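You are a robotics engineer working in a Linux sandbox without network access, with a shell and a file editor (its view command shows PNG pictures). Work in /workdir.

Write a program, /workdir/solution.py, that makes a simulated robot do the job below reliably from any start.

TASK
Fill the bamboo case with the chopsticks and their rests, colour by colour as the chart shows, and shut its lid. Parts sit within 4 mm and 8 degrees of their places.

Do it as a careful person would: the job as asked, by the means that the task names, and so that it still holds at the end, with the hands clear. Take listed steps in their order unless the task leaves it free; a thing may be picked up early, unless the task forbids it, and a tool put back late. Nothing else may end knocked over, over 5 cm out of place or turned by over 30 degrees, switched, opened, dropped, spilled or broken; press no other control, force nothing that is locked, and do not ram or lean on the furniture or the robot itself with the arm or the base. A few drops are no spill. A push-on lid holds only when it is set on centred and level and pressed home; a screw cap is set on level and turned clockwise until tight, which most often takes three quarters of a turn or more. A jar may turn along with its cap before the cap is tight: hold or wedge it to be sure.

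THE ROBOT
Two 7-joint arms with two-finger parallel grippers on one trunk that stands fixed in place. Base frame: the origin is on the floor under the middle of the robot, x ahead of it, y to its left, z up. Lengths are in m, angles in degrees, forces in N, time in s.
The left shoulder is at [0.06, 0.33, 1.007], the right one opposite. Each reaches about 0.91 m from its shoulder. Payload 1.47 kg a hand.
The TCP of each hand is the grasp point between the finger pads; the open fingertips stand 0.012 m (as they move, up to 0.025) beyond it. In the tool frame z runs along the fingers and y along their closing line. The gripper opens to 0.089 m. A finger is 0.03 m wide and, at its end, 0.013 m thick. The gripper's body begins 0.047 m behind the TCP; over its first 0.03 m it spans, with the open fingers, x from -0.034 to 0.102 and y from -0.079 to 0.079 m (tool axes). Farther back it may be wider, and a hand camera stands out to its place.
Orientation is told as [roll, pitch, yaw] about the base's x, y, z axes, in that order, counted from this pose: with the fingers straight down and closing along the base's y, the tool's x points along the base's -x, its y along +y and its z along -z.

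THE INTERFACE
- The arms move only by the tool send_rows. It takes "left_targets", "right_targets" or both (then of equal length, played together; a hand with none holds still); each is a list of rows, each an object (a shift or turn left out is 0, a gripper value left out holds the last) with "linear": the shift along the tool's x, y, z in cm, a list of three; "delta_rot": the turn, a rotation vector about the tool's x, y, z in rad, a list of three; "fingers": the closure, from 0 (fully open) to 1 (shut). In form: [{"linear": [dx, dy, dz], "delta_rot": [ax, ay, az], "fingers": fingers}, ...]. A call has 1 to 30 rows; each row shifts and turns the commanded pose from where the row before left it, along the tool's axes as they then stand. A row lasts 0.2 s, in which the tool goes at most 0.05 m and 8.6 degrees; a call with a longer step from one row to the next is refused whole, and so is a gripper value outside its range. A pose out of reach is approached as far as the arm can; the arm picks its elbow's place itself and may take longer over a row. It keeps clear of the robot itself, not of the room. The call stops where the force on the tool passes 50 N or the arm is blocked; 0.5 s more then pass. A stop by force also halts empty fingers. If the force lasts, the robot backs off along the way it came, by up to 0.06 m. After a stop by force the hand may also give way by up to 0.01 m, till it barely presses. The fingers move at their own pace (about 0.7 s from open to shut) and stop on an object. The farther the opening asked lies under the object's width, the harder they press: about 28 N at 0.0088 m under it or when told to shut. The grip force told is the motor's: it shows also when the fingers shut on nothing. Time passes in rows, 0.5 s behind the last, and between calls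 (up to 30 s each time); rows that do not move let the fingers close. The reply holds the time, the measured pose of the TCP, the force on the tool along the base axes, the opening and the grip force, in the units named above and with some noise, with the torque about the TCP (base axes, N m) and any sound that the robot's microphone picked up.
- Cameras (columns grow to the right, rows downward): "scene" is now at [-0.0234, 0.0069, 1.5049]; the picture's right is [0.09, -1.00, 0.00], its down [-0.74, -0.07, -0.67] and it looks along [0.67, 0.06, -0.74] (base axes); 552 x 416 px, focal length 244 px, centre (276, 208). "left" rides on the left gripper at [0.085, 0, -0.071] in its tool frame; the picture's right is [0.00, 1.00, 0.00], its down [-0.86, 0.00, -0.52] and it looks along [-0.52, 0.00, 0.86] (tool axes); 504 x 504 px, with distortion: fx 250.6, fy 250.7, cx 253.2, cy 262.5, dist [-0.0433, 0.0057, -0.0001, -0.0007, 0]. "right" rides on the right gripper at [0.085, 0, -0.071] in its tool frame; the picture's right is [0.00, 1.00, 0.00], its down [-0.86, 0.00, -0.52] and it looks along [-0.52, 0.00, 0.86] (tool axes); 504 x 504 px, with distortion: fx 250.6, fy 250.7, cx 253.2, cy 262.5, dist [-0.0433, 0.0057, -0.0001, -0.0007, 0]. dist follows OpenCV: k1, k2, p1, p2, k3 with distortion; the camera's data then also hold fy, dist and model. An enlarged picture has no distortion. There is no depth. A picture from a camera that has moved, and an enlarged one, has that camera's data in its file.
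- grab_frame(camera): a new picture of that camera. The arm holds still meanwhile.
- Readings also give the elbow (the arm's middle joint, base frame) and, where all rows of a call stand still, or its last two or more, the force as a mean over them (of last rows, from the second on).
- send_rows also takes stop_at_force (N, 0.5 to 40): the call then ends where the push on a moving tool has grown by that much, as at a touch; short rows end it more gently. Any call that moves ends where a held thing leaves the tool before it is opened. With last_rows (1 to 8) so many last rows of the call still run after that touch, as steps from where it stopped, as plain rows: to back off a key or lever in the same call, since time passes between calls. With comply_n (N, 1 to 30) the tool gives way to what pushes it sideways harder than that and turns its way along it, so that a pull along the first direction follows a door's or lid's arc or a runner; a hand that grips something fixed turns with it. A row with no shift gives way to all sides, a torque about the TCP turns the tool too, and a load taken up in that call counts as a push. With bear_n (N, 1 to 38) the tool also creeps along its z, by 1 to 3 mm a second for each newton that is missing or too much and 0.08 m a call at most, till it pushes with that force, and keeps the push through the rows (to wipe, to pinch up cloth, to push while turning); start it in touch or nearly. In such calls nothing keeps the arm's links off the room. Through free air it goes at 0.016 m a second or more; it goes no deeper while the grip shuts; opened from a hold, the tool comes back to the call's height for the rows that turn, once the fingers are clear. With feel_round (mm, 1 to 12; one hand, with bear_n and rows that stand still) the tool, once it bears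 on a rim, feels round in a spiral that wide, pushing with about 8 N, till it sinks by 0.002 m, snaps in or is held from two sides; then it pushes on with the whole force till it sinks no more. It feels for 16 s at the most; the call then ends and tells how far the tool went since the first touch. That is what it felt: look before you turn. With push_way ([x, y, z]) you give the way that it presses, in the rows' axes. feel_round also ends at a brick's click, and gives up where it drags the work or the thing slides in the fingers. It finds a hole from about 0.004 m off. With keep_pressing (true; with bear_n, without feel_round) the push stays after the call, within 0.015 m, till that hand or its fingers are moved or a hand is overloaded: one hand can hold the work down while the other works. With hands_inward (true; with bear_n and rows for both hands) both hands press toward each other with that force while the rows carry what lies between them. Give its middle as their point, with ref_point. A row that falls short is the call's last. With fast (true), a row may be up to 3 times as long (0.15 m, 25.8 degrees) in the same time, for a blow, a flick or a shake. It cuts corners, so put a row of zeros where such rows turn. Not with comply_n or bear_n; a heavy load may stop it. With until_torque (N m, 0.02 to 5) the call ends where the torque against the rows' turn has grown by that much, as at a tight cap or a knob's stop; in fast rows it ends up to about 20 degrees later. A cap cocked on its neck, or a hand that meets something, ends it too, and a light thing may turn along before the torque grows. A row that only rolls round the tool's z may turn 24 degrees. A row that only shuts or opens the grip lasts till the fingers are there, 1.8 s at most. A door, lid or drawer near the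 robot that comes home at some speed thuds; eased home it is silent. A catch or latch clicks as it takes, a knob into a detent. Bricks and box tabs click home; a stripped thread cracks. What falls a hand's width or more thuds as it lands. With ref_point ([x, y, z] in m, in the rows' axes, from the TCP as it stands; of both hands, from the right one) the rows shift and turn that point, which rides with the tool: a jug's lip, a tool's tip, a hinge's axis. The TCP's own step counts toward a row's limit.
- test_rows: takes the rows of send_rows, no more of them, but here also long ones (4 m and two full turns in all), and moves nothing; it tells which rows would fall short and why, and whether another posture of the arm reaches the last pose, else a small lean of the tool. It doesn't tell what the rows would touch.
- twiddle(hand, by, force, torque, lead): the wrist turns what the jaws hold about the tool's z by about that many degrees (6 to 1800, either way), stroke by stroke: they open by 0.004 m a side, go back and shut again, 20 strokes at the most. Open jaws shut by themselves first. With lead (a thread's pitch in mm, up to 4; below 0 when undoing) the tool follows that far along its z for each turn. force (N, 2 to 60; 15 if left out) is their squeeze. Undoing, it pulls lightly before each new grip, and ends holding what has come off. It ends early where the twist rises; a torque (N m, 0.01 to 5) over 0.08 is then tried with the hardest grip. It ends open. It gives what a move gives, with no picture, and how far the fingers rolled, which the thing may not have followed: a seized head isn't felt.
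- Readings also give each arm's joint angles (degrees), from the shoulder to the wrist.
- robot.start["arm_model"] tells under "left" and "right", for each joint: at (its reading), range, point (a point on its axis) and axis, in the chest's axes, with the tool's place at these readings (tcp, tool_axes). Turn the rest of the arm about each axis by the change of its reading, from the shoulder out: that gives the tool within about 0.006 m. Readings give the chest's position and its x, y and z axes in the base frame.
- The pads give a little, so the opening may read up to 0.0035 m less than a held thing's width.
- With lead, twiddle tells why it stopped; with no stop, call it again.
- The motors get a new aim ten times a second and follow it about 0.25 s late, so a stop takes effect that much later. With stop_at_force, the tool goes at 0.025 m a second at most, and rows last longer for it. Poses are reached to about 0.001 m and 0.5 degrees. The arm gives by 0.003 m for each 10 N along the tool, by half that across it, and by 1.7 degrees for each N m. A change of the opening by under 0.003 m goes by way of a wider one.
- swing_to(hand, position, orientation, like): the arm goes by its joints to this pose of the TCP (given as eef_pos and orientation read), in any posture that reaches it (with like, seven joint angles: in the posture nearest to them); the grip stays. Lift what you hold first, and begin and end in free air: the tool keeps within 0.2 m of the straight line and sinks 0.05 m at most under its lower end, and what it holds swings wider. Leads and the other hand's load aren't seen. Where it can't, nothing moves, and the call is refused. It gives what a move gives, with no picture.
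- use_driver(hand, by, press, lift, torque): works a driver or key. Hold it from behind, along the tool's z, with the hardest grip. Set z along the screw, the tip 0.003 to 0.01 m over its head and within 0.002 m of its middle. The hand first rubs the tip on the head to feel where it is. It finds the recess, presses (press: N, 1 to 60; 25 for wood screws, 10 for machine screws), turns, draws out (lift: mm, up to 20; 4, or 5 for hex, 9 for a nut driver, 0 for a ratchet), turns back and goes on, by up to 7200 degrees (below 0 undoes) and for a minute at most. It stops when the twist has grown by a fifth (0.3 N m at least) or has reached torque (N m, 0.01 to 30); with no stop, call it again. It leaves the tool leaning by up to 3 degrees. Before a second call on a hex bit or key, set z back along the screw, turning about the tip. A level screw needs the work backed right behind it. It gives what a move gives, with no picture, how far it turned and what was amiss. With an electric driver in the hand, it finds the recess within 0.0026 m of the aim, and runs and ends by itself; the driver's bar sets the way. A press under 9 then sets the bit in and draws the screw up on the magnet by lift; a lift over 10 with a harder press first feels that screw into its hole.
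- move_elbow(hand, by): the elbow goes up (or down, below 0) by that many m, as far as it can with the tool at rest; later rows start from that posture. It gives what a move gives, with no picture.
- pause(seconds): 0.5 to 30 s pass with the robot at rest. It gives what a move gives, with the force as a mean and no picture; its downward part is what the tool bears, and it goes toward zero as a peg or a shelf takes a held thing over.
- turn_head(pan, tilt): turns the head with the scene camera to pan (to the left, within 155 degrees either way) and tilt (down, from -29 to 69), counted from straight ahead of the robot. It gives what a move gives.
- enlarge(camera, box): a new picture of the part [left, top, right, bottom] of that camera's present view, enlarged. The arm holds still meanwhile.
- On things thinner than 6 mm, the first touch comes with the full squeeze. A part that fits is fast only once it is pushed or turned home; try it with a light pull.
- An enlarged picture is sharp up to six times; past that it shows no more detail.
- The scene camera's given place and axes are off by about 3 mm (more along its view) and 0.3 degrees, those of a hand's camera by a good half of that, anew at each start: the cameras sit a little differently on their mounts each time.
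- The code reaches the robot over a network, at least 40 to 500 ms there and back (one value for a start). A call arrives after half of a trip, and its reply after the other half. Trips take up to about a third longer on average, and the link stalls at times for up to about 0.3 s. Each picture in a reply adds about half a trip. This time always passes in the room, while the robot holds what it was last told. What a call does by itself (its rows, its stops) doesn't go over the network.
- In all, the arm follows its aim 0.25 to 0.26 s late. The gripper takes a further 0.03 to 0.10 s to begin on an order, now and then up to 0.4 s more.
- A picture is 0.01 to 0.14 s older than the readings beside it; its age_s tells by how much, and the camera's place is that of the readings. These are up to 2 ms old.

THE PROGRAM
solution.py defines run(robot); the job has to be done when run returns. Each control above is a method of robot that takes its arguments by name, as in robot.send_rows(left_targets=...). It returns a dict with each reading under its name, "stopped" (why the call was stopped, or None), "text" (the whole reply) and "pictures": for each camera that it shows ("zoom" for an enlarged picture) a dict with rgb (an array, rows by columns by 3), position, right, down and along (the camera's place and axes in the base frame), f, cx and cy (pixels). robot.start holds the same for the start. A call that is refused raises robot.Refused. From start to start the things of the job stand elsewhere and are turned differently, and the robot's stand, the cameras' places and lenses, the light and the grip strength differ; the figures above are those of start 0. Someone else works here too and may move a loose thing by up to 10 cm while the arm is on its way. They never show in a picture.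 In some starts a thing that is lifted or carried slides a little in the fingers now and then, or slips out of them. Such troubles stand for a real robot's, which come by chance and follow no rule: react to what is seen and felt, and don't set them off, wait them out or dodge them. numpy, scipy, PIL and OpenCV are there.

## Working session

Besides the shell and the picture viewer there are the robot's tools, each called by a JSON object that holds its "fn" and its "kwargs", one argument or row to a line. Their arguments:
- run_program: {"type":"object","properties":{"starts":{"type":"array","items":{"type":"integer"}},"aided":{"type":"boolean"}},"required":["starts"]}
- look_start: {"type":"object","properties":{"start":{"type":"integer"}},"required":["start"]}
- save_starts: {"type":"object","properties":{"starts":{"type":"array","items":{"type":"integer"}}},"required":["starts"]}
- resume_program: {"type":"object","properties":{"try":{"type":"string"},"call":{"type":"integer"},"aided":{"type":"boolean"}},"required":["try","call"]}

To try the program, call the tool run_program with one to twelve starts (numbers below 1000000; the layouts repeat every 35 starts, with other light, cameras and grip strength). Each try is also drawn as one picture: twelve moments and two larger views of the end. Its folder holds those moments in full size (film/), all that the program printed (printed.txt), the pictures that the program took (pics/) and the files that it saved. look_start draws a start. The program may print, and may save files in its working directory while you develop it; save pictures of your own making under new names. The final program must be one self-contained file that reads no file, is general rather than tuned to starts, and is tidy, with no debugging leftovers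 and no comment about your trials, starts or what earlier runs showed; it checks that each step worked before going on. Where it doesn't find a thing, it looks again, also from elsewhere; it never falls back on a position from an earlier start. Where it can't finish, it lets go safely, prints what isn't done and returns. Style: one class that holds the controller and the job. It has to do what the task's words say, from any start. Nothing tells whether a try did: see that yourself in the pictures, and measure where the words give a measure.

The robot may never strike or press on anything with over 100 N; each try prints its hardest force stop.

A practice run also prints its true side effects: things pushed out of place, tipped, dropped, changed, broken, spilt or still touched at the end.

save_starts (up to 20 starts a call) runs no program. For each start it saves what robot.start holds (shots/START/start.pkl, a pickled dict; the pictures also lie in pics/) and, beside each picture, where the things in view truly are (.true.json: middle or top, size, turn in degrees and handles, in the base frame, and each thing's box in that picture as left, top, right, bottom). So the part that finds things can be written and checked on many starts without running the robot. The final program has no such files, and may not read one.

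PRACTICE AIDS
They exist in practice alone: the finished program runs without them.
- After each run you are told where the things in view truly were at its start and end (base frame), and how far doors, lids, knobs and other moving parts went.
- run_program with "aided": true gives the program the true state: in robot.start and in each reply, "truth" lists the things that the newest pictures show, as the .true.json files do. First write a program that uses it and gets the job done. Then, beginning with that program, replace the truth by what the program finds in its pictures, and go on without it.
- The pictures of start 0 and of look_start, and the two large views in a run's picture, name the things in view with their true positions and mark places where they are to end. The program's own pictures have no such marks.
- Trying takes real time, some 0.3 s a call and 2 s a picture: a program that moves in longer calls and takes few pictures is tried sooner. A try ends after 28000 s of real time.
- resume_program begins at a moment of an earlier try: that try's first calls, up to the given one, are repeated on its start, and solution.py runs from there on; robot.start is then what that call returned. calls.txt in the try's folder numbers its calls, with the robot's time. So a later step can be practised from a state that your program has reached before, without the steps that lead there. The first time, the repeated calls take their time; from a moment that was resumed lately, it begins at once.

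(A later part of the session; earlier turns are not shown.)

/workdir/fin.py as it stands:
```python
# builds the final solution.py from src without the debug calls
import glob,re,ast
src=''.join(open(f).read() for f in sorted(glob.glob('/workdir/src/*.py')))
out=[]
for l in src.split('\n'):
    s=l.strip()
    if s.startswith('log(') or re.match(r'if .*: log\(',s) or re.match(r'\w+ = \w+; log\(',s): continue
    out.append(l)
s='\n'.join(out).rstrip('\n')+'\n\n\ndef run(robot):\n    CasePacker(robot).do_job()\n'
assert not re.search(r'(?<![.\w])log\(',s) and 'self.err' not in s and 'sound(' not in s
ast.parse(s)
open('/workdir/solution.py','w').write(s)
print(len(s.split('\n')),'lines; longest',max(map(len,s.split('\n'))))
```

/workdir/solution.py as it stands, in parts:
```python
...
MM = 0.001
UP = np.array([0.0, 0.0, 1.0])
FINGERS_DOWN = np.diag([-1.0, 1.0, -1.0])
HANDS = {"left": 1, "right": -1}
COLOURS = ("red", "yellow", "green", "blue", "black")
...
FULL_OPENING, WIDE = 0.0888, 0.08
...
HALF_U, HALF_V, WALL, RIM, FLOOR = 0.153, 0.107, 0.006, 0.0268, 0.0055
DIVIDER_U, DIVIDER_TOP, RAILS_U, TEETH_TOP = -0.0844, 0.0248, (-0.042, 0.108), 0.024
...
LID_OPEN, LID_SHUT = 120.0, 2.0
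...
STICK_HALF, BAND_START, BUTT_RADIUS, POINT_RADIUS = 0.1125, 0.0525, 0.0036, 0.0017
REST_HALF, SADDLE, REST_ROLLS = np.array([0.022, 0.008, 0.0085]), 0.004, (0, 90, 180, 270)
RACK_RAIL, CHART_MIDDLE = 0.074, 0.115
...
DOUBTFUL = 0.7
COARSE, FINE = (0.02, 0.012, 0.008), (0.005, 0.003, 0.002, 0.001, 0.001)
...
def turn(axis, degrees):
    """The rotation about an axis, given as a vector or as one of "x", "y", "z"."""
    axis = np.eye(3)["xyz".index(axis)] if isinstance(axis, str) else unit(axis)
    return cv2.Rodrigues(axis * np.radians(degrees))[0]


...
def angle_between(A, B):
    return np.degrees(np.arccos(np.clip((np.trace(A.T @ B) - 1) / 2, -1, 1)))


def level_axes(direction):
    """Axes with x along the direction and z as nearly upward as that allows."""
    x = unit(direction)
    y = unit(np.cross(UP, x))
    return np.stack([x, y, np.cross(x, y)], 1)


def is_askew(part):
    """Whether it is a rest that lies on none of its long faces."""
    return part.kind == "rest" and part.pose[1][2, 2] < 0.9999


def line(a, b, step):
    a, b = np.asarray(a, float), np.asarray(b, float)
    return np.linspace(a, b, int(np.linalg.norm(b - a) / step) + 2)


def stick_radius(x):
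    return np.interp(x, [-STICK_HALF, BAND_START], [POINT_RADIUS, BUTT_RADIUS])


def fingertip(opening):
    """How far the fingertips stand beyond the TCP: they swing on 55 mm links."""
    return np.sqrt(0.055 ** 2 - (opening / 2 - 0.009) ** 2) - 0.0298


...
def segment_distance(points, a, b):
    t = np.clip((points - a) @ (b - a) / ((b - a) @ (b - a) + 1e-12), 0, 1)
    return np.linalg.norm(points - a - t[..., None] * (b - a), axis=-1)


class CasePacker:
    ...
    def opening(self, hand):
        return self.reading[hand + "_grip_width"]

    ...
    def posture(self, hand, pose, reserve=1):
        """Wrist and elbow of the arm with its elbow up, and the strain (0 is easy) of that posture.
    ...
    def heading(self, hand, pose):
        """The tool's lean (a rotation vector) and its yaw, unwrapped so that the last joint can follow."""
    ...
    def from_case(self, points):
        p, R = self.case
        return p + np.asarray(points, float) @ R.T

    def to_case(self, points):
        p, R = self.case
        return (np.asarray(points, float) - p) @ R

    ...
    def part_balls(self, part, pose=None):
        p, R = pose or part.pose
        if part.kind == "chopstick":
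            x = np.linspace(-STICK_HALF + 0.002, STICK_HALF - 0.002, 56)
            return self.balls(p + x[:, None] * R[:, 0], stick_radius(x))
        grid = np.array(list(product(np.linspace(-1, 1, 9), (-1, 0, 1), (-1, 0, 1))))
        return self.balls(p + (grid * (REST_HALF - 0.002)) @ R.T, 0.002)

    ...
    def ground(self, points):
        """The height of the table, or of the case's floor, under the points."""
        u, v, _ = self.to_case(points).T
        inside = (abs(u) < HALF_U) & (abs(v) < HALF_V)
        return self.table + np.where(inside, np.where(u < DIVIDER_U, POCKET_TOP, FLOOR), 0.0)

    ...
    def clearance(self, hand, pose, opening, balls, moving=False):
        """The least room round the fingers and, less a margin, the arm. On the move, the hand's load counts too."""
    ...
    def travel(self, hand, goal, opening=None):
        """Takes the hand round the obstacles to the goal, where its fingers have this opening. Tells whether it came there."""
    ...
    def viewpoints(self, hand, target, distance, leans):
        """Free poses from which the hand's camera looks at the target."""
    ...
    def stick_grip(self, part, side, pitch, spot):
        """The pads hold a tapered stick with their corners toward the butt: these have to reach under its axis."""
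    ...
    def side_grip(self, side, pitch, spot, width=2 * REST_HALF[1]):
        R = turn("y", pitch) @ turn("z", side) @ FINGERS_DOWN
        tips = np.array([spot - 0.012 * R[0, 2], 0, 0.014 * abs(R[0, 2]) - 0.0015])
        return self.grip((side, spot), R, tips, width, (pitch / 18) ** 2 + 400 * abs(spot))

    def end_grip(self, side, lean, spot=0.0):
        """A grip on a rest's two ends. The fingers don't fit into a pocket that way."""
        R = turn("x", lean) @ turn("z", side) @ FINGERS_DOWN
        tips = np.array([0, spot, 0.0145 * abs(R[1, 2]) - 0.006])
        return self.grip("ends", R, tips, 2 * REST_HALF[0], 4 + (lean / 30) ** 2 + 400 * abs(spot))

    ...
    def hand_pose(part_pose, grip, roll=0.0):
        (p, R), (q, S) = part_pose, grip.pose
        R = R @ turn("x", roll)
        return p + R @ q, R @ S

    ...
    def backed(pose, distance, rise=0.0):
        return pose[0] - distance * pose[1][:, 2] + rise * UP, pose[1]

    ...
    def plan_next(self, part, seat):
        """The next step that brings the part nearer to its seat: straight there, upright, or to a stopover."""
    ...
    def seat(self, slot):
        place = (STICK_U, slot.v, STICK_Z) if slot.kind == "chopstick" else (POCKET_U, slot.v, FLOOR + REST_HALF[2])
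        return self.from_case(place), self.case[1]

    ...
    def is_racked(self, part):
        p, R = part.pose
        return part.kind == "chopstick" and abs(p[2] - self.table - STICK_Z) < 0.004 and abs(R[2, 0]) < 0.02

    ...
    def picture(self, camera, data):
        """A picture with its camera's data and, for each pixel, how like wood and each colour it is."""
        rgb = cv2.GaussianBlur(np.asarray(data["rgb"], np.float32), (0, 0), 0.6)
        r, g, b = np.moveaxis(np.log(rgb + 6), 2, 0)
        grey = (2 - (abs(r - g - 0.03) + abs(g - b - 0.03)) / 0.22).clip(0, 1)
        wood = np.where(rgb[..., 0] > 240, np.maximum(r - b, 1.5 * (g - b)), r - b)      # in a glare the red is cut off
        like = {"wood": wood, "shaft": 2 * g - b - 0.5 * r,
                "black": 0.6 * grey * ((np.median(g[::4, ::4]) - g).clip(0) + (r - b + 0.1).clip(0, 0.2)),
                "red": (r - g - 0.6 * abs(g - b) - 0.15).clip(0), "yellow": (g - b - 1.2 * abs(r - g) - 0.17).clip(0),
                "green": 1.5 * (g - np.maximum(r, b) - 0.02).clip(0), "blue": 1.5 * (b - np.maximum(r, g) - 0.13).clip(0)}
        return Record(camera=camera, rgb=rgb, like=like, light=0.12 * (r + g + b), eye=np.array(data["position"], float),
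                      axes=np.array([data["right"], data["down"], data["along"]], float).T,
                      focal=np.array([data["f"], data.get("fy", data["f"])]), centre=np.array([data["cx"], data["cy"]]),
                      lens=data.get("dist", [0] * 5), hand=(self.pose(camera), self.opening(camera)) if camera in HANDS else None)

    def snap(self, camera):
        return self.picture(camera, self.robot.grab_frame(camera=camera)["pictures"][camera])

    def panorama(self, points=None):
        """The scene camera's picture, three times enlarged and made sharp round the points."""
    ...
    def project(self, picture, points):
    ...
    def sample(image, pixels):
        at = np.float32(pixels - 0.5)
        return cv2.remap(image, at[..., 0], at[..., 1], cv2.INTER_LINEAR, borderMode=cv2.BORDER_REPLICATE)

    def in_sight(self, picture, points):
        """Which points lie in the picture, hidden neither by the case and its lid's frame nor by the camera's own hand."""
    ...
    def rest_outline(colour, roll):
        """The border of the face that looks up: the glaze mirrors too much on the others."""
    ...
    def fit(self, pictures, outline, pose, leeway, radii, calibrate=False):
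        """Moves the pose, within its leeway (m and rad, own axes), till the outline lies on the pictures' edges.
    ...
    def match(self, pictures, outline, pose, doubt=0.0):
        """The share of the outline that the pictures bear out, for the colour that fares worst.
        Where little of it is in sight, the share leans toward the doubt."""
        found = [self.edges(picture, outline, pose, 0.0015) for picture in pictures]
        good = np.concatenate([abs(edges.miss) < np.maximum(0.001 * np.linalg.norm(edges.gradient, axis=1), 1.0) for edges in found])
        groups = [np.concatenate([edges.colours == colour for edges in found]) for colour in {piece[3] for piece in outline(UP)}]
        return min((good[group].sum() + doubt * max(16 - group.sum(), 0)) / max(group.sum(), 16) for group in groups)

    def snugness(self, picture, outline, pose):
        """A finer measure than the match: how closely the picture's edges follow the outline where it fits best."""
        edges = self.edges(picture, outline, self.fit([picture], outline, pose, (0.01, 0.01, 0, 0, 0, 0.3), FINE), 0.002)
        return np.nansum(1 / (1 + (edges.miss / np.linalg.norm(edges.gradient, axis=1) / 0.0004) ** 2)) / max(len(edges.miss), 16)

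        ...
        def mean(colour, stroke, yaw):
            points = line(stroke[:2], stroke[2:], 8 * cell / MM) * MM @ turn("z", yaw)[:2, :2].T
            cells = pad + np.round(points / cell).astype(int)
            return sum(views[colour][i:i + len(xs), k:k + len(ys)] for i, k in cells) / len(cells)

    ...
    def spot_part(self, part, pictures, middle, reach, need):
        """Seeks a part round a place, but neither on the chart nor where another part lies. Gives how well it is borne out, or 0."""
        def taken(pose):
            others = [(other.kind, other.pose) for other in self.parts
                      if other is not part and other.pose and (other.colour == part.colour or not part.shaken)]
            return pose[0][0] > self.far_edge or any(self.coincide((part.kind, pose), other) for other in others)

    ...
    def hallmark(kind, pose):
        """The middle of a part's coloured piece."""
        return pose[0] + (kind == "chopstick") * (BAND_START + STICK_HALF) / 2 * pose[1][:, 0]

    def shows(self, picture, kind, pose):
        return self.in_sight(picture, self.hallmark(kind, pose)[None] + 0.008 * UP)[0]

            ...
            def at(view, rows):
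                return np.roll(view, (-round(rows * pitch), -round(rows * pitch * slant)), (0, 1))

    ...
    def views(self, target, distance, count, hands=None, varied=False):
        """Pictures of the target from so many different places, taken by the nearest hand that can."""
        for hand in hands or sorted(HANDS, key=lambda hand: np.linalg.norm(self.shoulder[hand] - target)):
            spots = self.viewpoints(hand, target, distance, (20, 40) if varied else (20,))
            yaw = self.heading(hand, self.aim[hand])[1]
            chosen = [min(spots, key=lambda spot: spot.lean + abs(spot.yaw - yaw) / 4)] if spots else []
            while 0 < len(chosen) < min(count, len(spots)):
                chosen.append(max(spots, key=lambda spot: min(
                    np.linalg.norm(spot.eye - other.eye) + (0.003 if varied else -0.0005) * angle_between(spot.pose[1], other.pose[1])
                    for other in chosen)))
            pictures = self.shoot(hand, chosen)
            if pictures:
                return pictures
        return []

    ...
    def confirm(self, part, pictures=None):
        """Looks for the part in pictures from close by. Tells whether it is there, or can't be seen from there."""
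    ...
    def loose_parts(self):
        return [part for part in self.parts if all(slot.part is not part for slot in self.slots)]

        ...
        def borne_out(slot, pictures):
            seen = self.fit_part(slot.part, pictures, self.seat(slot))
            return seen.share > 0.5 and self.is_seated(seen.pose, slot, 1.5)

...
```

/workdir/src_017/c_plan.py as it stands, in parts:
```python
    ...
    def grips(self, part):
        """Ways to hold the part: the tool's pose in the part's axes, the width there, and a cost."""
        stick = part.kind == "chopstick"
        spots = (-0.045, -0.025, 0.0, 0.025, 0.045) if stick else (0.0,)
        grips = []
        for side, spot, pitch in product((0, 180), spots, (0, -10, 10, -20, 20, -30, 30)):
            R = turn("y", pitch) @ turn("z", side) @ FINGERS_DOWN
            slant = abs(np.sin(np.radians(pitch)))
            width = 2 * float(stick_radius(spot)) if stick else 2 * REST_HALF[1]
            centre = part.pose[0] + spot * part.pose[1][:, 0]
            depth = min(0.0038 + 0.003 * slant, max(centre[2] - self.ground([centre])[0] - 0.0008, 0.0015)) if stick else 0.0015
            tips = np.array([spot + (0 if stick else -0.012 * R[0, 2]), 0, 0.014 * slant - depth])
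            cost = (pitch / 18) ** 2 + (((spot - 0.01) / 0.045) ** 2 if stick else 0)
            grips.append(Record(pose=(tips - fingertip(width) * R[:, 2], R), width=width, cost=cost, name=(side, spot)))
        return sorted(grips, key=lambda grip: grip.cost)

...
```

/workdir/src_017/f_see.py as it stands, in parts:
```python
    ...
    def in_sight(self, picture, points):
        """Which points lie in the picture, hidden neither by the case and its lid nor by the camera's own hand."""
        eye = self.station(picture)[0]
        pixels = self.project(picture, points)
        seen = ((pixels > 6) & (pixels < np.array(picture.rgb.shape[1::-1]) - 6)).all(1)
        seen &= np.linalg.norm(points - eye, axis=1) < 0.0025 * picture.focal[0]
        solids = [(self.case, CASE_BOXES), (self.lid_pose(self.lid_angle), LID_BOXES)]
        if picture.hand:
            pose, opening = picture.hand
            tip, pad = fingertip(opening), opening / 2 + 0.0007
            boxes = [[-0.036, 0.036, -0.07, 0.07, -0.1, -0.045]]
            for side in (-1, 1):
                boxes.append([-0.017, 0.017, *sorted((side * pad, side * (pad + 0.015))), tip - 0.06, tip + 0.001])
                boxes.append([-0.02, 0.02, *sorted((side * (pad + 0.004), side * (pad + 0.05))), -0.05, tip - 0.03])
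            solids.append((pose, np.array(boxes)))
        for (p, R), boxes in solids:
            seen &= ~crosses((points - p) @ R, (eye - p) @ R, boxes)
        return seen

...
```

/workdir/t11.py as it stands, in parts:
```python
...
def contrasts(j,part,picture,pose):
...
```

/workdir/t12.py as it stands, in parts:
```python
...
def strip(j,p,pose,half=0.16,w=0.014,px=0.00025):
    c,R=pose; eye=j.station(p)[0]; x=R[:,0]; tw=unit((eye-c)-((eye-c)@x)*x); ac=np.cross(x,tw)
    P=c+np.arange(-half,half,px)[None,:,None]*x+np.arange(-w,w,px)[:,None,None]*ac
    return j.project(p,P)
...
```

```bash
cd /workdir && cp -r src src_025 && cp solution.py sol_before_tidy.py && awk 'length($0)>120 && $0 !~ /log\(/ {print substr(FILENAME,5,1) FNR": "$0}' src/*.py; awk 'length($0)>120 && $0 ~ /np.log\(/' src/*.py
```

```text
a41:         (0.003 - HALF_U, RIM), (HALF_U - 0.003, RIM), (DIVIDER_U, DIVIDER_TOP), (RAILS_U[0], TEETH_TOP), (RAILS_U[1], TEETH_TOP))]
a56: POCKET_TRIES = MM * np.array([(0, 0, 0), (1.7, 0, 0), (-1.7, 0, 0), (0, 1.3, 0), (0, -1.3, 0), (3.4, 0, 0), (-3.4, 0, 0)])
a64:                  (None, (56, 0, 68, 0), (32, 0, 44, 0)), ("wood", (-100, 0, 45, 0), (-100, 8, 45, 8), (-100, -8, 45, -8))]
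b22:         self.parts = [Record(number=number, kind=kind, colour=colour, pose=None, roll=0, shaken=False, in_hand=None, mirages=[], failures=Counter())
b130:                  cv2.Rodrigues(lean_a + t * (lean_b - lean_a))[0] @ turn("z", yaw_a + t * (yaw_b - yaw_a)) @ FINGERS_DOWN)
b175:         edges = [line((u + e, -HALF_V, top - r), (u + e, HALF_V, top - r), 0.004) for u, top in bars for e in (-0.002, 0.002)]
b200:         corners = p + np.array([(x, y * (opening / 2 + 0.010), fingertip(opening)) for x in (-0.0145, 0.0145) for y in (-1, 1)]) @ R.T
b227:             links = ((arm.crown, arm.crown - 0.02 * R[:, 2], 0.062), (arm.crown, arm.wrist, 0.062), (arm.wrist, arm.elbow, 0.07))
b228:             room = min([room] + [(segment_distance(tall[:, :3], a, b) - tall[:, 3]).min() - r - 0.008 for a, b, r in links])
b248:             eased = [least + 0.1 * np.linalg.norm(pose[0] - p) + 0.00005 * angle_between(pose[1], R) for (p, R), least in ends]
b267:         places = np.array([np.r_[p, 0.1 * lean, 0.001 * yaw] for p, R in nodes for lean, yaw in [self.heading(hand, (p, R))]])
b299:         """Takes the hand round the obstacles to the goal, where its fingers have this opening. Tells whether it came there."""
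b328:             self.reading = self.robot.swing_to(hand=hand, position=position.tolist(), orientation=[0.0, 0.0, 180.0], like=joints)
c14:             grips = [self.stick_grip(part, *way) for way in product(sides, pitches, (-0.045, -0.025, 0.0, 0.025, 0.045))]
c16:             grips = [self.side_grip(*way, 0.02) for way in product(sides, range(-45, 46, 15), (0.0, -0.012, 0.012, -0.022, 0.022))]
c19:             grips += [self.end_grip(*way) for way in product((90, -90), (0, -15, 15, -30, 30, -45, 45), (0.0, -0.005, 0.005, -0.01, 0.01))]
c31:         depth = np.clip(centre[2] - self.ground([centre])[0] - 0.0008, 0.0015, min(0.004 + 0.003 * slant + 0.02 * rise, 0.009))
c33:         return self.grip((side, spot), R, np.array([spot, 0, 0.014 * slant - depth]), 2 * float(stick_radius(spot)), cost)
c59:         for roll in (0, -10, 10, -20, 20, -27, 27, -34, 34, -41, 41) if part.kind == "chopstick" or is_askew(part) else (0,):
c90:             arms = [self.posture(hand, station) for station in (pose, self.backed(pose, 0, 0.03), self.backed(pose, 0.05))]
c129:         for (swing, lean), sense, side, hand in product(((80, 40), (80, 25), (80, 55), (65, 20), (65, 45), (65, 5), (65, 60)),
c131:             grip, drop = self.end_grip(side, -sense * lean), Record(pose=(p + 0.004 * UP, R @ turn("x", sense * swing)), roll=0)
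c133:             poses = [self.backed(self.hand_pose(pose, grip), distance) for pose in (part.pose, drop.pose) for distance in (0, 0.06)]
c134:             if all(self.posture(hand, pose) and self.clearance(hand, pose, pick.opening, balls) > 0.001 for pose in poses):
c143:             floor = [self.from_case([u, slot.v, FLOOR + REST_HALF[2]]) for slot in empty if slot.kind == "rest" for u in (0.0, 0.06)]
c167:         things = np.vstack(self.fixtures + [self.part_balls(other) for other in self.parts if other.pose and other not in seated])
c173:             possible = np.linalg.norm(shift) > 0.01 and gaps.min(initial=1) > 0.015 and self.plan_next(part, self.seat(slot))
d30:                         for side in sorted((-1, 1), key=lambda side: -side * R[2, 1])] + [(-0.05, 0, -0.03), (0.04, 0, -0.04), (0, 0, -0.06)]:
d186:         balls = balls[~((abs(self.to_case(balls[:, :3])[:, 1] + HALF_V - WALL / 2) < 0.004) & (balls[:, 2] < self.table + RIM))]
d191:             if None not in arms and max(arm.strain for arm in arms) < 0.5 and self.clearance(hand, pose, 0.014, balls) > 0.001:
e33:             way = Record(hand=hand, side=side, facing=facing, radius=radius, slant=slant, skew=skew, last_skew=last_skew)
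e38:             arms = [self.posture(hand, pose) for _, pose, _ in stations] + [self.posture(hand, self.backed(first, 0.04))]
e40:                 way.cost = max(arm.strain for arm in arms) + (slant / 50) ** 2 + (skew / 60) ** 2 + (last_skew / 40) ** 2 + (0.18 - radius) / 0.06
e82:         return self.match(scene, self.lid_outline, pose) > 0.65 and angle_between(pose[1], level_axes(pose[1][:, 0])) < LID_SHUT
f12:                 "green": 1.5 * (g - np.maximum(r, b) - 0.02).clip(0), "blue": 1.5 * (b - np.maximum(r, g) - 0.13).clip(0)}
f13:         return Record(camera=camera, rgb=rgb, like=like, light=0.12 * (r + g + b), eye=np.array(data["position"], float),
f16:                       lens=data.get("dist", [0] * 5), hand=(self.pose(camera), self.opening(camera)) if camera in HANDS else None)
f30:             for corner in product(*(np.linspace(a, b, n) if n > 1 else [(a + b) / 2] for a, b, n in zip(low, high, counts))):
f41:         return self.picture("scene", {**whole, "rgb": canvas.clip(0, 255), **{key: 3 * whole[key] for key in ("f", "cx", "cy")}})
f63:         """Which points lie in the picture, hidden neither by the case and its lid's frame nor by the camera's own hand."""
f134:         return outline + [(np.linspace(near[i], far[i], 8)[1:-1], y, end * x, colour, 0.0) for i, end in ((0, -1), (-1, 1))]
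f160:         local, tangents, outward, half = (np.vstack([np.broadcast_to(piece[i], piece[0].shape) for piece in pieces]) for i in (0, 1, 2, 4))
f178:             return sum(sign * self.sample(image, pixels[:, None] + (offsets + shift - sign * span)[..., None] * normal[:, None]
f186:             ridge = np.max([drop(picture.like[key], 1.5, half) - drop(picture.like[key], 1.5, -half) for key in ("wood", "shaft")], 0).clip(0) / 2
f187:             gate, strength = np.where(half > 0, ridge, gate), np.where(half > 0, 100 * ridge ** 2 + ridge * 10, strength)
f210:                     row += [-(camera == picture.camera) * v @ axes for v in (gradient, np.cross(points - eye, gradient))]
f230:         good = np.concatenate([abs(edges.miss) < np.maximum(0.001 * np.linalg.norm(edges.gradient, axis=1), 1.0) for edges in found])
f231:         groups = [np.concatenate([edges.colours == colour for edges in found]) for colour in {piece[3] for piece in outline(UP)}]
f236:         edges = self.edges(picture, outline, self.fit([picture], outline, pose, (0.01, 0.01, 0, 0, 0, 0.3), FINE), 0.002)
f237:         return np.nansum(1 / (1 + (edges.miss / np.linalg.norm(edges.gradient, axis=1) / 0.0004) ** 2)) / max(len(edges.miss), 16)
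g9:         views = {colour: cv2.GaussianBlur(self.sample(picture.like[colour], pixels), (0, 0), 0.7) for colour, *_ in pattern}
g21:                 contrast = mean(colour, stroke, yaw) - reduce(np.maximum, (mean(colour, flank, yaw) for flank in flanks))
g39:                 self.case = self.fit([picture], self.case_outline, self.case, (0.03, 0.03, 0 if self.table else 0.03, 0, 0, 0.1), radii)
g40:             best = max(best, (self.match([picture], self.case_outline, self.case), self.case), key=lambda result: result[0])
g73:         xs = np.linspace(BAND_START + 0.005, STICK_HALF - 0.005, 12) if kind == "chopstick" else np.linspace(-0.018, 0.018, 12)
g76:         samples = {colour: np.concatenate([self.sample(picture.like[colour], self.project(picture, points[None]))[0] for picture in pictures])
g93:             dark, light = (self.sample(image, border - outward) - self.sample(image, border + outward) for image in (picture.like["black"], picture.light))
g103:         likeness = np.array([self.sample(picture.like[part.colour], self.project(picture, points)).max(0) for picture in pictures])
g109:         pattern = np.select([at < BAND_START - 0.03, at < BAND_START, at < STICK_HALF, at < STICK_HALF + 0.01], [0, -1, 1, -0.5])
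g117:         leeway = (0.01, 0.01, 0.005 * depth, 0, 0.05 * depth, 0.1) if part.kind == "chopstick" else (0.01, 0.01, 0.0005, 0, 0, 0.3)
g141:             face = np.array(list(product(*(np.linspace(-1, 1, n) if i != k else [1.0] for i, n in enumerate((9, 4, 4))))))
g142:             points = middles[:, None] + np.sign(sights[:, k, None, None]) * (face * (REST_HALF - MM)) @ axes.transpose(0, 2, 1)
g153:             axes = np.resize(axes, (count, 3, 3)) @ Rotation.from_rotvec(random.normal(0, 0.3 * scale, (count, 3))).as_matrix()
g176:             if best.share > (0.92 if part.shaken else 0.85) or best.share < 0.15 and not part.shaken or len(pictures) == 1:
g186:         """Seeks a part round a place, but neither on the chart nor where another part lies. Gives how well it is borne out, or 0."""
g198:             for guess in islice((guess for guess in guesses if not taken(guess) and self.shows(picture, part.kind, guess)), 4):
g246:             swatches = contrasts.max(0).clip(0, 0.3) * (np.minimum(at(views["wood"], -0.5), at(views["wood"], 0.5)) > 0.35)
g249:             order = [COLOURS[at(contrasts.argmax(0), row)[spot]] for row in range(-2, 3)] if score[spot] > best[0] else []
g252:                 best = score[spot], (order, eye + (wall[spot] - eye) * (self.table + CHART_MIDDLE - eye[2]) / (wall[spot][2] - eye[2]))
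h12:                     np.linalg.norm(spot.eye - other.eye) + (0.003 if varied else -0.0005) * angle_between(spot.pose[1], other.pose[1])
h20:         return [self.snap(hand) for spot in sorted(spots, key=lambda spot: spot.yaw) if self.travel(hand, spot.pose, WIDE)]
h25:         return self.panorama([(x + ahead, y + side, self.table + height) for ahead, height in ((-0.25, 0), (0.35, 0.2)) for side in (-0.45, 0.45)])
h60:             self.case = self.fit(pictures, self.case_outline, self.case, (0.02, 0.02, 0.01, 0, 0, 0.1), radii, calibrate=True)
h78:         board = np.stack(np.broadcast_arrays(x, y + np.arange(-0.34, 0.45, 0.03)[:, None], self.table + np.arange(0, 0.28, 0.03)), -1)
h104:             return sum(self.snugness(picture, lambda eye: self.rest_outline(part.colour, roll), part.pose) for picture in pictures)
h107:         spots = {hand: self.viewpoints(hand, (p + self.hallmark(part.kind, part.pose)) / 2, 0.17, (30, 45)) for hand in HANDS}
h108:         hand = max(HANDS, key=lambda hand: np.ptp([0] + [slant(spot) for spot in spots[hand]]) - np.linalg.norm(self.shoulder[hand] - p))
h123:                 if not 0 < self.spot_part(part, pictures, middle, np.array([0.3, 0.55]), 0.5) < DOUBTFUL or self.confirm(part):
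h152:             if part.pose and any(self.in_sight(picture, self.part_balls(part)[:, :3] + 0.004 * UP).all() for picture in pictures):
h182:         self.fixtures += [self.balls(part.pose[0] + rails @ part.pose[1].T, 0.003) for part in self.parts if part.pose and self.is_racked(part)]
h194:         return abs(middle[:2]).max() < 0.003 * slack and aside < stray * slack and high < (0.0045 if slot.kind == "chopstick" else 0.003)
h266:             if slot.part and not borne_out(slot, pictures) and not borne_out(slot, self.views(slot.part.pose[0], 0.19, 3) or pictures):
```

```bash
cd /workdir && cat > wrap.py <<'EOF'
import glob
N={}
def L(key,text): N[key]=text.strip('\n')
L('a41','''
        (0.003 - HALF_U, RIM), (HALF_U - 0.003, RIM), (DIVIDER_U, DIVIDER_TOP),
        (RAILS_U[0], TEETH_TOP), (RAILS_U[1], TEETH_TOP))]''')
L('a56','''
POCKET_TRIES = MM * np.array([(0, 0, 0), (1.7, 0, 0), (-1.7, 0, 0), (0, 1.3, 0), (0, -1.3, 0),
                              (3.4, 0, 0), (-3.4, 0, 0)])''')
L('a64','''
                 (None, (56, 0, 68, 0), (32, 0, 44, 0)),
                 ("wood", (-100, 0, 45, 0), (-100, 8, 45, 8), (-100, -8, 45, -8))]''')
L('b22','''
        self.parts = [Record(number=number, kind=kind, colour=colour, pose=None, roll=0, shaken=False,
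                             in_hand=None, mirages=[], failures=Counter())''')
L('b130','''
                 cv2.Rodrigues(lean_a + t * (lean_b - lean_a))[0]
                 @ turn("z", yaw_a + t * (yaw_b - yaw_a)) @ FINGERS_DOWN)''')
L('b175','''
        edges = [line((u + e, -HALF_V, top - r), (u + e, HALF_V, top - r), 0.004)
                 for u, top in bars for e in (-0.002, 0.002)]''')
L('b200','''
        corners = [(x, y * (opening / 2 + 0.010), fingertip(opening)) for x in (-0.0145, 0.0145) for y in (-1, 1)]
        corners = p + np.array(corners) @ R.T''')
L('b227','''
            links = ((arm.crown, arm.crown - 0.02 * R[:, 2], 0.062), (arm.crown, arm.wrist, 0.062),
                     (arm.wrist, arm.elbow, 0.07))''')
L('b228','''
            for a, b, radius in links:
                room = min(room, (segment_distance(tall[:, :3], a, b) - tall[:, 3]).min() - radius - 0.008)''')
L('b248','''
            eased = [least + 0.1 * np.linalg.norm(pose[0] - p) + 0.00005 * angle_between(pose[1], R)
                     for (p, R), least in ends]''')
L('b267','''
        headings = [self.heading(hand, node) for node in nodes]
        places = np.array([np.r_[p, 0.1 * lean, 0.001 * yaw] for (p, _), (lean, yaw) in zip(nodes, headings)])''')
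L('b299','''
        """Takes the hand round the obstacles to the goal, where its fingers have this opening.
        Tells whether it came there."""''')
L('b328','''
            self.reading = self.robot.swing_to(hand=hand, position=position.tolist(), orientation=[0.0, 0.0, 180.0],
                                               like=joints)''')
L('c14','''
            spots = (-0.045, -0.025, 0.0, 0.025, 0.045)
            grips = [self.stick_grip(part, *way) for way in product(sides, pitches, spots)]''')
L('c16','''
            spots = (0.0, -0.012, 0.012, -0.022, 0.022)
            grips = [self.side_grip(*way, 0.02) for way in product(sides, range(-45, 46, 15), spots)]''')
L('c19','''
            leans, spots = (0, -15, 15, -30, 30, -45, 45), (0.0, -0.005, 0.005, -0.01, 0.01)
            grips += [self.end_grip(*way) for way in product((90, -90), leans, spots)]''')
L('c31','''
        deepest = min(0.004 + 0.003 * slant + 0.02 * rise, 0.009)
        depth = np.clip(centre[2] - self.ground([centre])[0] - 0.0008, 0.0015, deepest)''')
L('c33','''
        tips = np.array([spot, 0, 0.014 * slant - depth])
        return self.grip((side, spot), R, tips, 2 * float(stick_radius(spot)), cost)''')
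L('c59','''
        any_roll = part.kind == "chopstick" or is_askew(part)
        for roll in (0, -10, 10, -20, 20, -27, 27, -34, 34, -41, 41) if any_roll else (0,):''')
L('c90','''
            stations = pose, self.backed(pose, 0, 0.03), self.backed(pose, 0.05)
            arms = [self.posture(hand, station) for station in stations]''')
L('c129','''
        swings = (80, 40), (80, 25), (80, 55), (65, 20), (65, 45), (65, 5), (65, 60)
        for (swing, lean), sense, side, hand in product(swings, senses, (90, -90), HANDS):''')
N['c130']=None
L('c131','''
            grip = self.end_grip(side, -sense * lean)
            drop = Record(pose=(p + 0.004 * UP, R @ turn("x", sense * swing)), roll=0)''')
L('c133','''
            poses = [self.backed(self.hand_pose(pose, grip), distance)
                     for pose in (part.pose, drop.pose) for distance in (0, 0.06)]''')
L('c134','''
            if all(self.clearance(hand, pose, pick.opening, balls) > 0.001 and self.posture(hand, pose)
                   for pose in poses):''')
L('c143','''
            floor = [self.from_case([u, slot.v, FLOOR + REST_HALF[2]])
                     for slot in empty if slot.kind == "rest" for u in (0.0, 0.06)]''')
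L('c166','''
        things = np.vstack(self.fixtures + [self.part_balls(other) for other in self.loose_parts() if other.pose])''')
N['c167']=None
L('c173','''
            free = np.linalg.norm(shift) > 0.01 and gaps.min(initial=1) > 0.015
            possible = free and self.plan_next(part, self.seat(slot))''')
L('d29','''
        sides = sorted((-1, 1), key=lambda side: -side * R[2, 1])
        shifts = [(x, side * y, z) for y, z in ((0.06, -0.025), (0.04, -0.04), (0.06, 0.0))
                  for x in (back, 0.0) for side in sides]
        for x, y, z in shifts + [(-0.05, 0, -0.03), (0.04, 0, -0.04), (0, 0, -0.06)]:''')
N['d30']=None
L('d186','''
        on_wall = abs(self.to_case(balls[:, :3])[:, 1] + HALF_V - WALL / 2) < 0.004
        balls = balls[~(on_wall & (balls[:, 2] < self.table + RIM))]''')
L('d191','''
            easy = None not in arms and max(arm.strain for arm in arms) < 0.5
            if easy and self.clearance(hand, pose, 0.014, balls) > 0.001:''')
L('e33','''
            way = Record(hand=hand, side=side, facing=facing, radius=radius,
                         slant=slant, skew=skew, last_skew=last_skew)''')
L('e38','''
            arms = [self.posture(hand, pose) for _, pose, _ in stations]
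            arms.append(self.posture(hand, self.backed(first, 0.04)))''')
L('e40','''
                way.cost = (max(arm.strain for arm in arms) + (slant / 50) ** 2 + (skew / 60) ** 2
                            + (last_skew / 40) ** 2 + (0.18 - radius) / 0.06)''')
L('e82','''
        slope = angle_between(pose[1], level_axes(pose[1][:, 0]))
        return self.match(scene, self.lid_outline, pose) > 0.65 and slope < LID_SHUT''')
L('f9','''
        like = {"wood": wood,
                "shaft": 2 * g - b - 0.5 * r,''')
L('f11','''
                "red": (r - g - 0.6 * abs(g - b) - 0.15).clip(0),
                "yellow": (g - b - 1.2 * abs(r - g) - 0.17).clip(0),''')
L('f12','''
                "green": 1.5 * (g - np.maximum(r, b) - 0.02).clip(0),
                "blue": 1.5 * (b - np.maximum(r, g) - 0.13).clip(0)}''')
L('f13','''
        return Record(camera=camera, rgb=rgb, like=like, light=0.12 * (r + g + b),
                      eye=np.array(data["position"], float),''')
L('f16','''
                      lens=data.get("dist", [0] * 5),
                      hand=(self.pose(camera), self.opening(camera)) if camera in HANDS else None)''')
L('f30','''
            starts = [np.linspace(a, b, n) if n > 1 else [(a + b) / 2] for a, b, n in zip(low, high, counts)]
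            for corner in product(*starts):''')
L('f41','''
        lens = {key: 3 * whole[key] for key in ("f", "cx", "cy")}
        return self.picture("scene", {**whole, **lens, "rgb": canvas.clip(0, 255)})''')
L('f63','''
        """Which points lie in the picture, hidden neither by the case and its lid nor by the camera's own hand."""''')
L('f134','''
        return outline + [(np.linspace(near[i], far[i], 8)[1:-1], y, end * x, colour, 0.0)
                          for i, end in ((0, -1), (-1, 1))]''')
L('f160','''
        local, tangents, outward, half = (np.vstack([np.broadcast_to(piece[i], piece[0].shape) for piece in pieces])
                                          for i in (0, 1, 2, 4))''')
L('f178','''
            return sum(sign * self.sample(image, pixels[:, None] + side * along[:, None]
                                          + (offsets + shift - sign * span)[..., None] * normal[:, None])
                       for sign in (-1, 1) for side in (-1, 0, 1)) / 3''')
N['f179']=None
L('f186','''
            ridges = [drop(picture.like[key], 1.5, half) - drop(picture.like[key], 1.5, -half)
                      for key in ("wood", "shaft")]
            ridge = np.max(ridges, 0).clip(0) / 2''')
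L('f187','''
            gate = np.where(half > 0, ridge, gate)
            strength = np.where(half > 0, 100 * ridge ** 2 + ridge * 10, strength)''')
L('f210','''
                    row += [-(camera == picture.camera) * v @ axes
                            for v in (gradient, np.cross(points - eye, gradient))]''')
L('f230','''
        good = np.concatenate([abs(edges.miss) < np.maximum(0.001 * np.linalg.norm(edges.gradient, axis=1), 1.0)
                               for edges in found])''')
L('f231','''
        colours = {piece[3] for piece in outline(UP)}
        groups = [np.concatenate([edges.colours == colour for edges in found]) for colour in colours]''')
L('f236','''
        pose = self.fit([picture], outline, pose, (0.01, 0.01, 0, 0, 0, 0.3), FINE)
        edges = self.edges(picture, outline, pose, 0.002)''')
L('f237','''
        misses = edges.miss / np.linalg.norm(edges.gradient, axis=1)
        return np.nansum(1 / (1 + (misses / 0.0004) ** 2)) / max(len(misses), 16)''')
L('g9','''
        views = {colour: cv2.GaussianBlur(self.sample(picture.like[colour], pixels), (0, 0), 0.7)
                 for colour, *_ in pattern}''')
L('g21','''
                beside = reduce(np.maximum, (mean(colour, flank, yaw) for flank in flanks))
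                score = score * (mean(colour, stroke, yaw) - beside).clip(0.02, 0.8)''')
N['g22']=None
L('g35','''
        leeway = (0.03, 0.03, 0 if self.table else 0.03, 0, 0, 0.1)
        best = 0.45, self.case''')
L('g39','''
                self.case = self.fit([picture], self.case_outline, self.case, leeway, radii)''')
L('g40','''
            share = self.match([picture], self.case_outline, self.case)
            best = (share, self.case) if share > best[0] else best''')
L('g73','''
        ends = (BAND_START + 0.005, STICK_HALF - 0.005) if kind == "chopstick" else (-0.018, 0.018)
        xs = np.linspace(*ends, 12)''')
L('g76','''
        samples = {colour: np.concatenate([self.sample(picture.like[colour], self.project(picture, points[None]))[0]
                                           for picture in pictures])''')
L('g93','''
            dark, light = (self.sample(image, border - outward) - self.sample(image, border + outward)
                           for image in (picture.like["black"], picture.light))''')
L('g103','''
        likeness = np.array([self.sample(picture.like[part.colour], self.project(picture, points)).max(0)
                             for picture in pictures])''')
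L('g109','''
        borders = BAND_START - 0.03, BAND_START, STICK_HALF, STICK_HALF + 0.01
        pattern = np.select([at < border for border in borders], [0, -1, 1, -0.5])''')
L('g117','''
        if part.kind == "chopstick":
            leeway = (0.01, 0.01, 0.005 * depth, 0, 0.05 * depth, 0.1)
        else:
            leeway = (0.01, 0.01, 0.0005, 0, 0, 0.3)''')
L('g141','''
            ticks = [np.linspace(-1, 1, n) if i != k else [1.0] for i, n in enumerate((9, 4, 4))]
            face = np.array(list(product(*ticks))) * (REST_HALF - MM)''')
L('g142','''
            points = middles[:, None] + np.sign(sights[:, k, None, None]) * face @ axes.transpose(0, 2, 1)''')
L('g153','''
            nudges = Rotation.from_rotvec(random.normal(0, 0.3 * scale, (count, 3))).as_matrix()
            axes = np.resize(axes, (count, 3, 3)) @ nudges''')
L('g176','''
            decided = best.share > 0.92 if part.shaken else not 0.15 <= best.share <= 0.85
            if decided or len(pictures) == 1:''')
L('g186','''
        """Seeks a part round a place, but neither on the chart nor where another part lies.
        Gives how well it is borne out, or 0."""''')
L('g198','''
            guesses = (guess for guess in guesses if not taken(guess) and self.shows(picture, part.kind, guess))
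            for guess in islice(guesses, 4):''')
L('g246','''
            on_wood = np.minimum(at(views["wood"], -0.5), at(views["wood"], 0.5)) > 0.35
            swatches = contrasts.max(0).clip(0, 0.3) * on_wood''')
L('g249','''
            if score[spot] <= best[0]:
                continue
            order = [COLOURS[at(contrasts.argmax(0), row)[spot]] for row in range(-2, 3)]''')
L('g252','''
                sight = wall[spot] - eye
                best = score[spot], (order, eye + sight * (self.table + CHART_MIDDLE - eye[2]) / sight[2])''')
L('h11','''
                chosen.append(max(spots, key=lambda spot: min(difference(spot, other) for other in chosen)))''')
N['h12']=N['h13']=None
L('h5','''
        """Pictures of the target from so many different places, taken by the nearest hand that can."""
        def difference(spot, other):
            turned = angle_between(spot.pose[1], other.pose[1])
            return np.linalg.norm(spot.eye - other.eye) + (0.003 if varied else -0.0005) * turned
 ''')
L('h20','''
        spots = sorted(spots, key=lambda spot: spot.yaw)
        return [self.snap(hand) for spot in spots if self.travel(hand, spot.pose, WIDE)]''')
L('h25','''
        return self.panorama([(x + ahead, y + side, self.table + height)
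                              for ahead, height in ((-0.25, 0), (0.35, 0.2)) for side in (-0.45, 0.45)])''')
L('h59','''
        leeway = (0.02, 0.02, 0.01, 0, 0, 0.1)
        for radii in COARSE[1:], FINE[1:]:''')
L('h60','''
            self.case = self.fit(pictures, self.case_outline, self.case, leeway, radii, calibrate=True)''')
L('h78','''
        ys, zs = y + np.arange(-0.34, 0.45, 0.03), self.table + np.arange(0, 0.28, 0.03)
        board = np.stack(np.broadcast_arrays(x, ys[:, None], zs), -1)''')
L('h104','''
            return sum(self.snugness(picture, lambda eye: self.rest_outline(part.colour, roll), part.pose)
                       for picture in pictures)

        def merit(hand):
            return np.ptp([0] + [slant(spot) for spot in spots[hand]]) - np.linalg.norm(self.shoulder[hand] - p)''')
L('h107','''
        target = (p + self.hallmark(part.kind, part.pose)) / 2
        spots = {hand: self.viewpoints(hand, target, 0.17, (30, 45)) for hand in HANDS}''')
L('h108','''
        hand = max(HANDS, key=merit)''')
L('h123','''
                share = self.spot_part(part, pictures, middle, np.array([0.3, 0.55]), 0.5)
                if not 0 < share < DOUBTFUL or self.confirm(part):''')
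L('h152','''
            points = self.part_balls(part)[:, :3] + 0.004 * UP if part.pose else None
            if part.pose and any(self.in_sight(picture, points).all() for picture in pictures):''')
L('h182','''
        self.fixtures += [self.balls(part.pose[0] + rails @ part.pose[1].T, 0.003)
                          for part in self.parts if part.pose and self.is_racked(part)]''')
L('h188','''
        half, stray, rise = (STICK_HALF, 0.004, 0.0045) if slot.kind == "chopstick" else (REST_HALF[0], 0.0045, 0.003)''')
L('h194','''
        return abs(middle[:2]).max() < 0.003 * slack and aside < stray * slack and high < rise''')
L('h266','''
            if not slot.part or borne_out(slot, pictures):
                continue
            if not borne_out(slot, self.views(slot.part.pose[0], 0.19, 3) or pictures):''')
import os
for f in sorted(glob.glob('src_025/*.py')):
    b=os.path.basename(f); out=[]
    for i,l in enumerate(open(f).read().split('\n'),1):
        k=b[0]+str(i)
        if k in N:
            if len(l)<=120: print(k,'|',l)
            if N[k] is not None: out+= [x.rstrip() for x in N[k].split('\n')]
        else: out.append(l)
    open('src/'+b,'w').write('\n'.join(out))
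EOF
python wrap.py && python fin.py && awk 'length($0)>120{print NR": "$0}' solution.py
```

```text
c130 |                                                         senses, (90, -90), HANDS):
c166 |         seated = [slot.part for slot in self.slots]
d29 |         for x, y, z in [(x, side * y, z) for y, z in ((0.06, -0.025), (0.04, -0.04), (0.06, 0.0)) for x in (back, 0.0)
f9 |         like = {"wood": wood, "shaft": 2 * g - b - 0.5 * r,
f11 |                 "red": (r - g - 0.6 * abs(g - b) - 0.15).clip(0), "yellow": (g - b - 1.2 * abs(r - g) - 0.17).clip(0),
f179 |                                           + side * along[:, None]) for sign in (-1, 1) for side in (-1, 0, 1)) / 3
g22 |                 score = score * contrast.clip(0.02, 0.8)
g35 |         best = 0.45, self.case
h5 |         """Pictures of the target from so many different places, taken by the nearest hand that can."""
h11 |                 chosen.append(max(spots, key=lambda spot: min(
h13 |                     for other in chosen)))
h59 |         for radii in COARSE[1:], FINE[1:]:
h188 |         (p, R), (q, S) = pose, self.seat(slot)
1855 lines; longest 120
```

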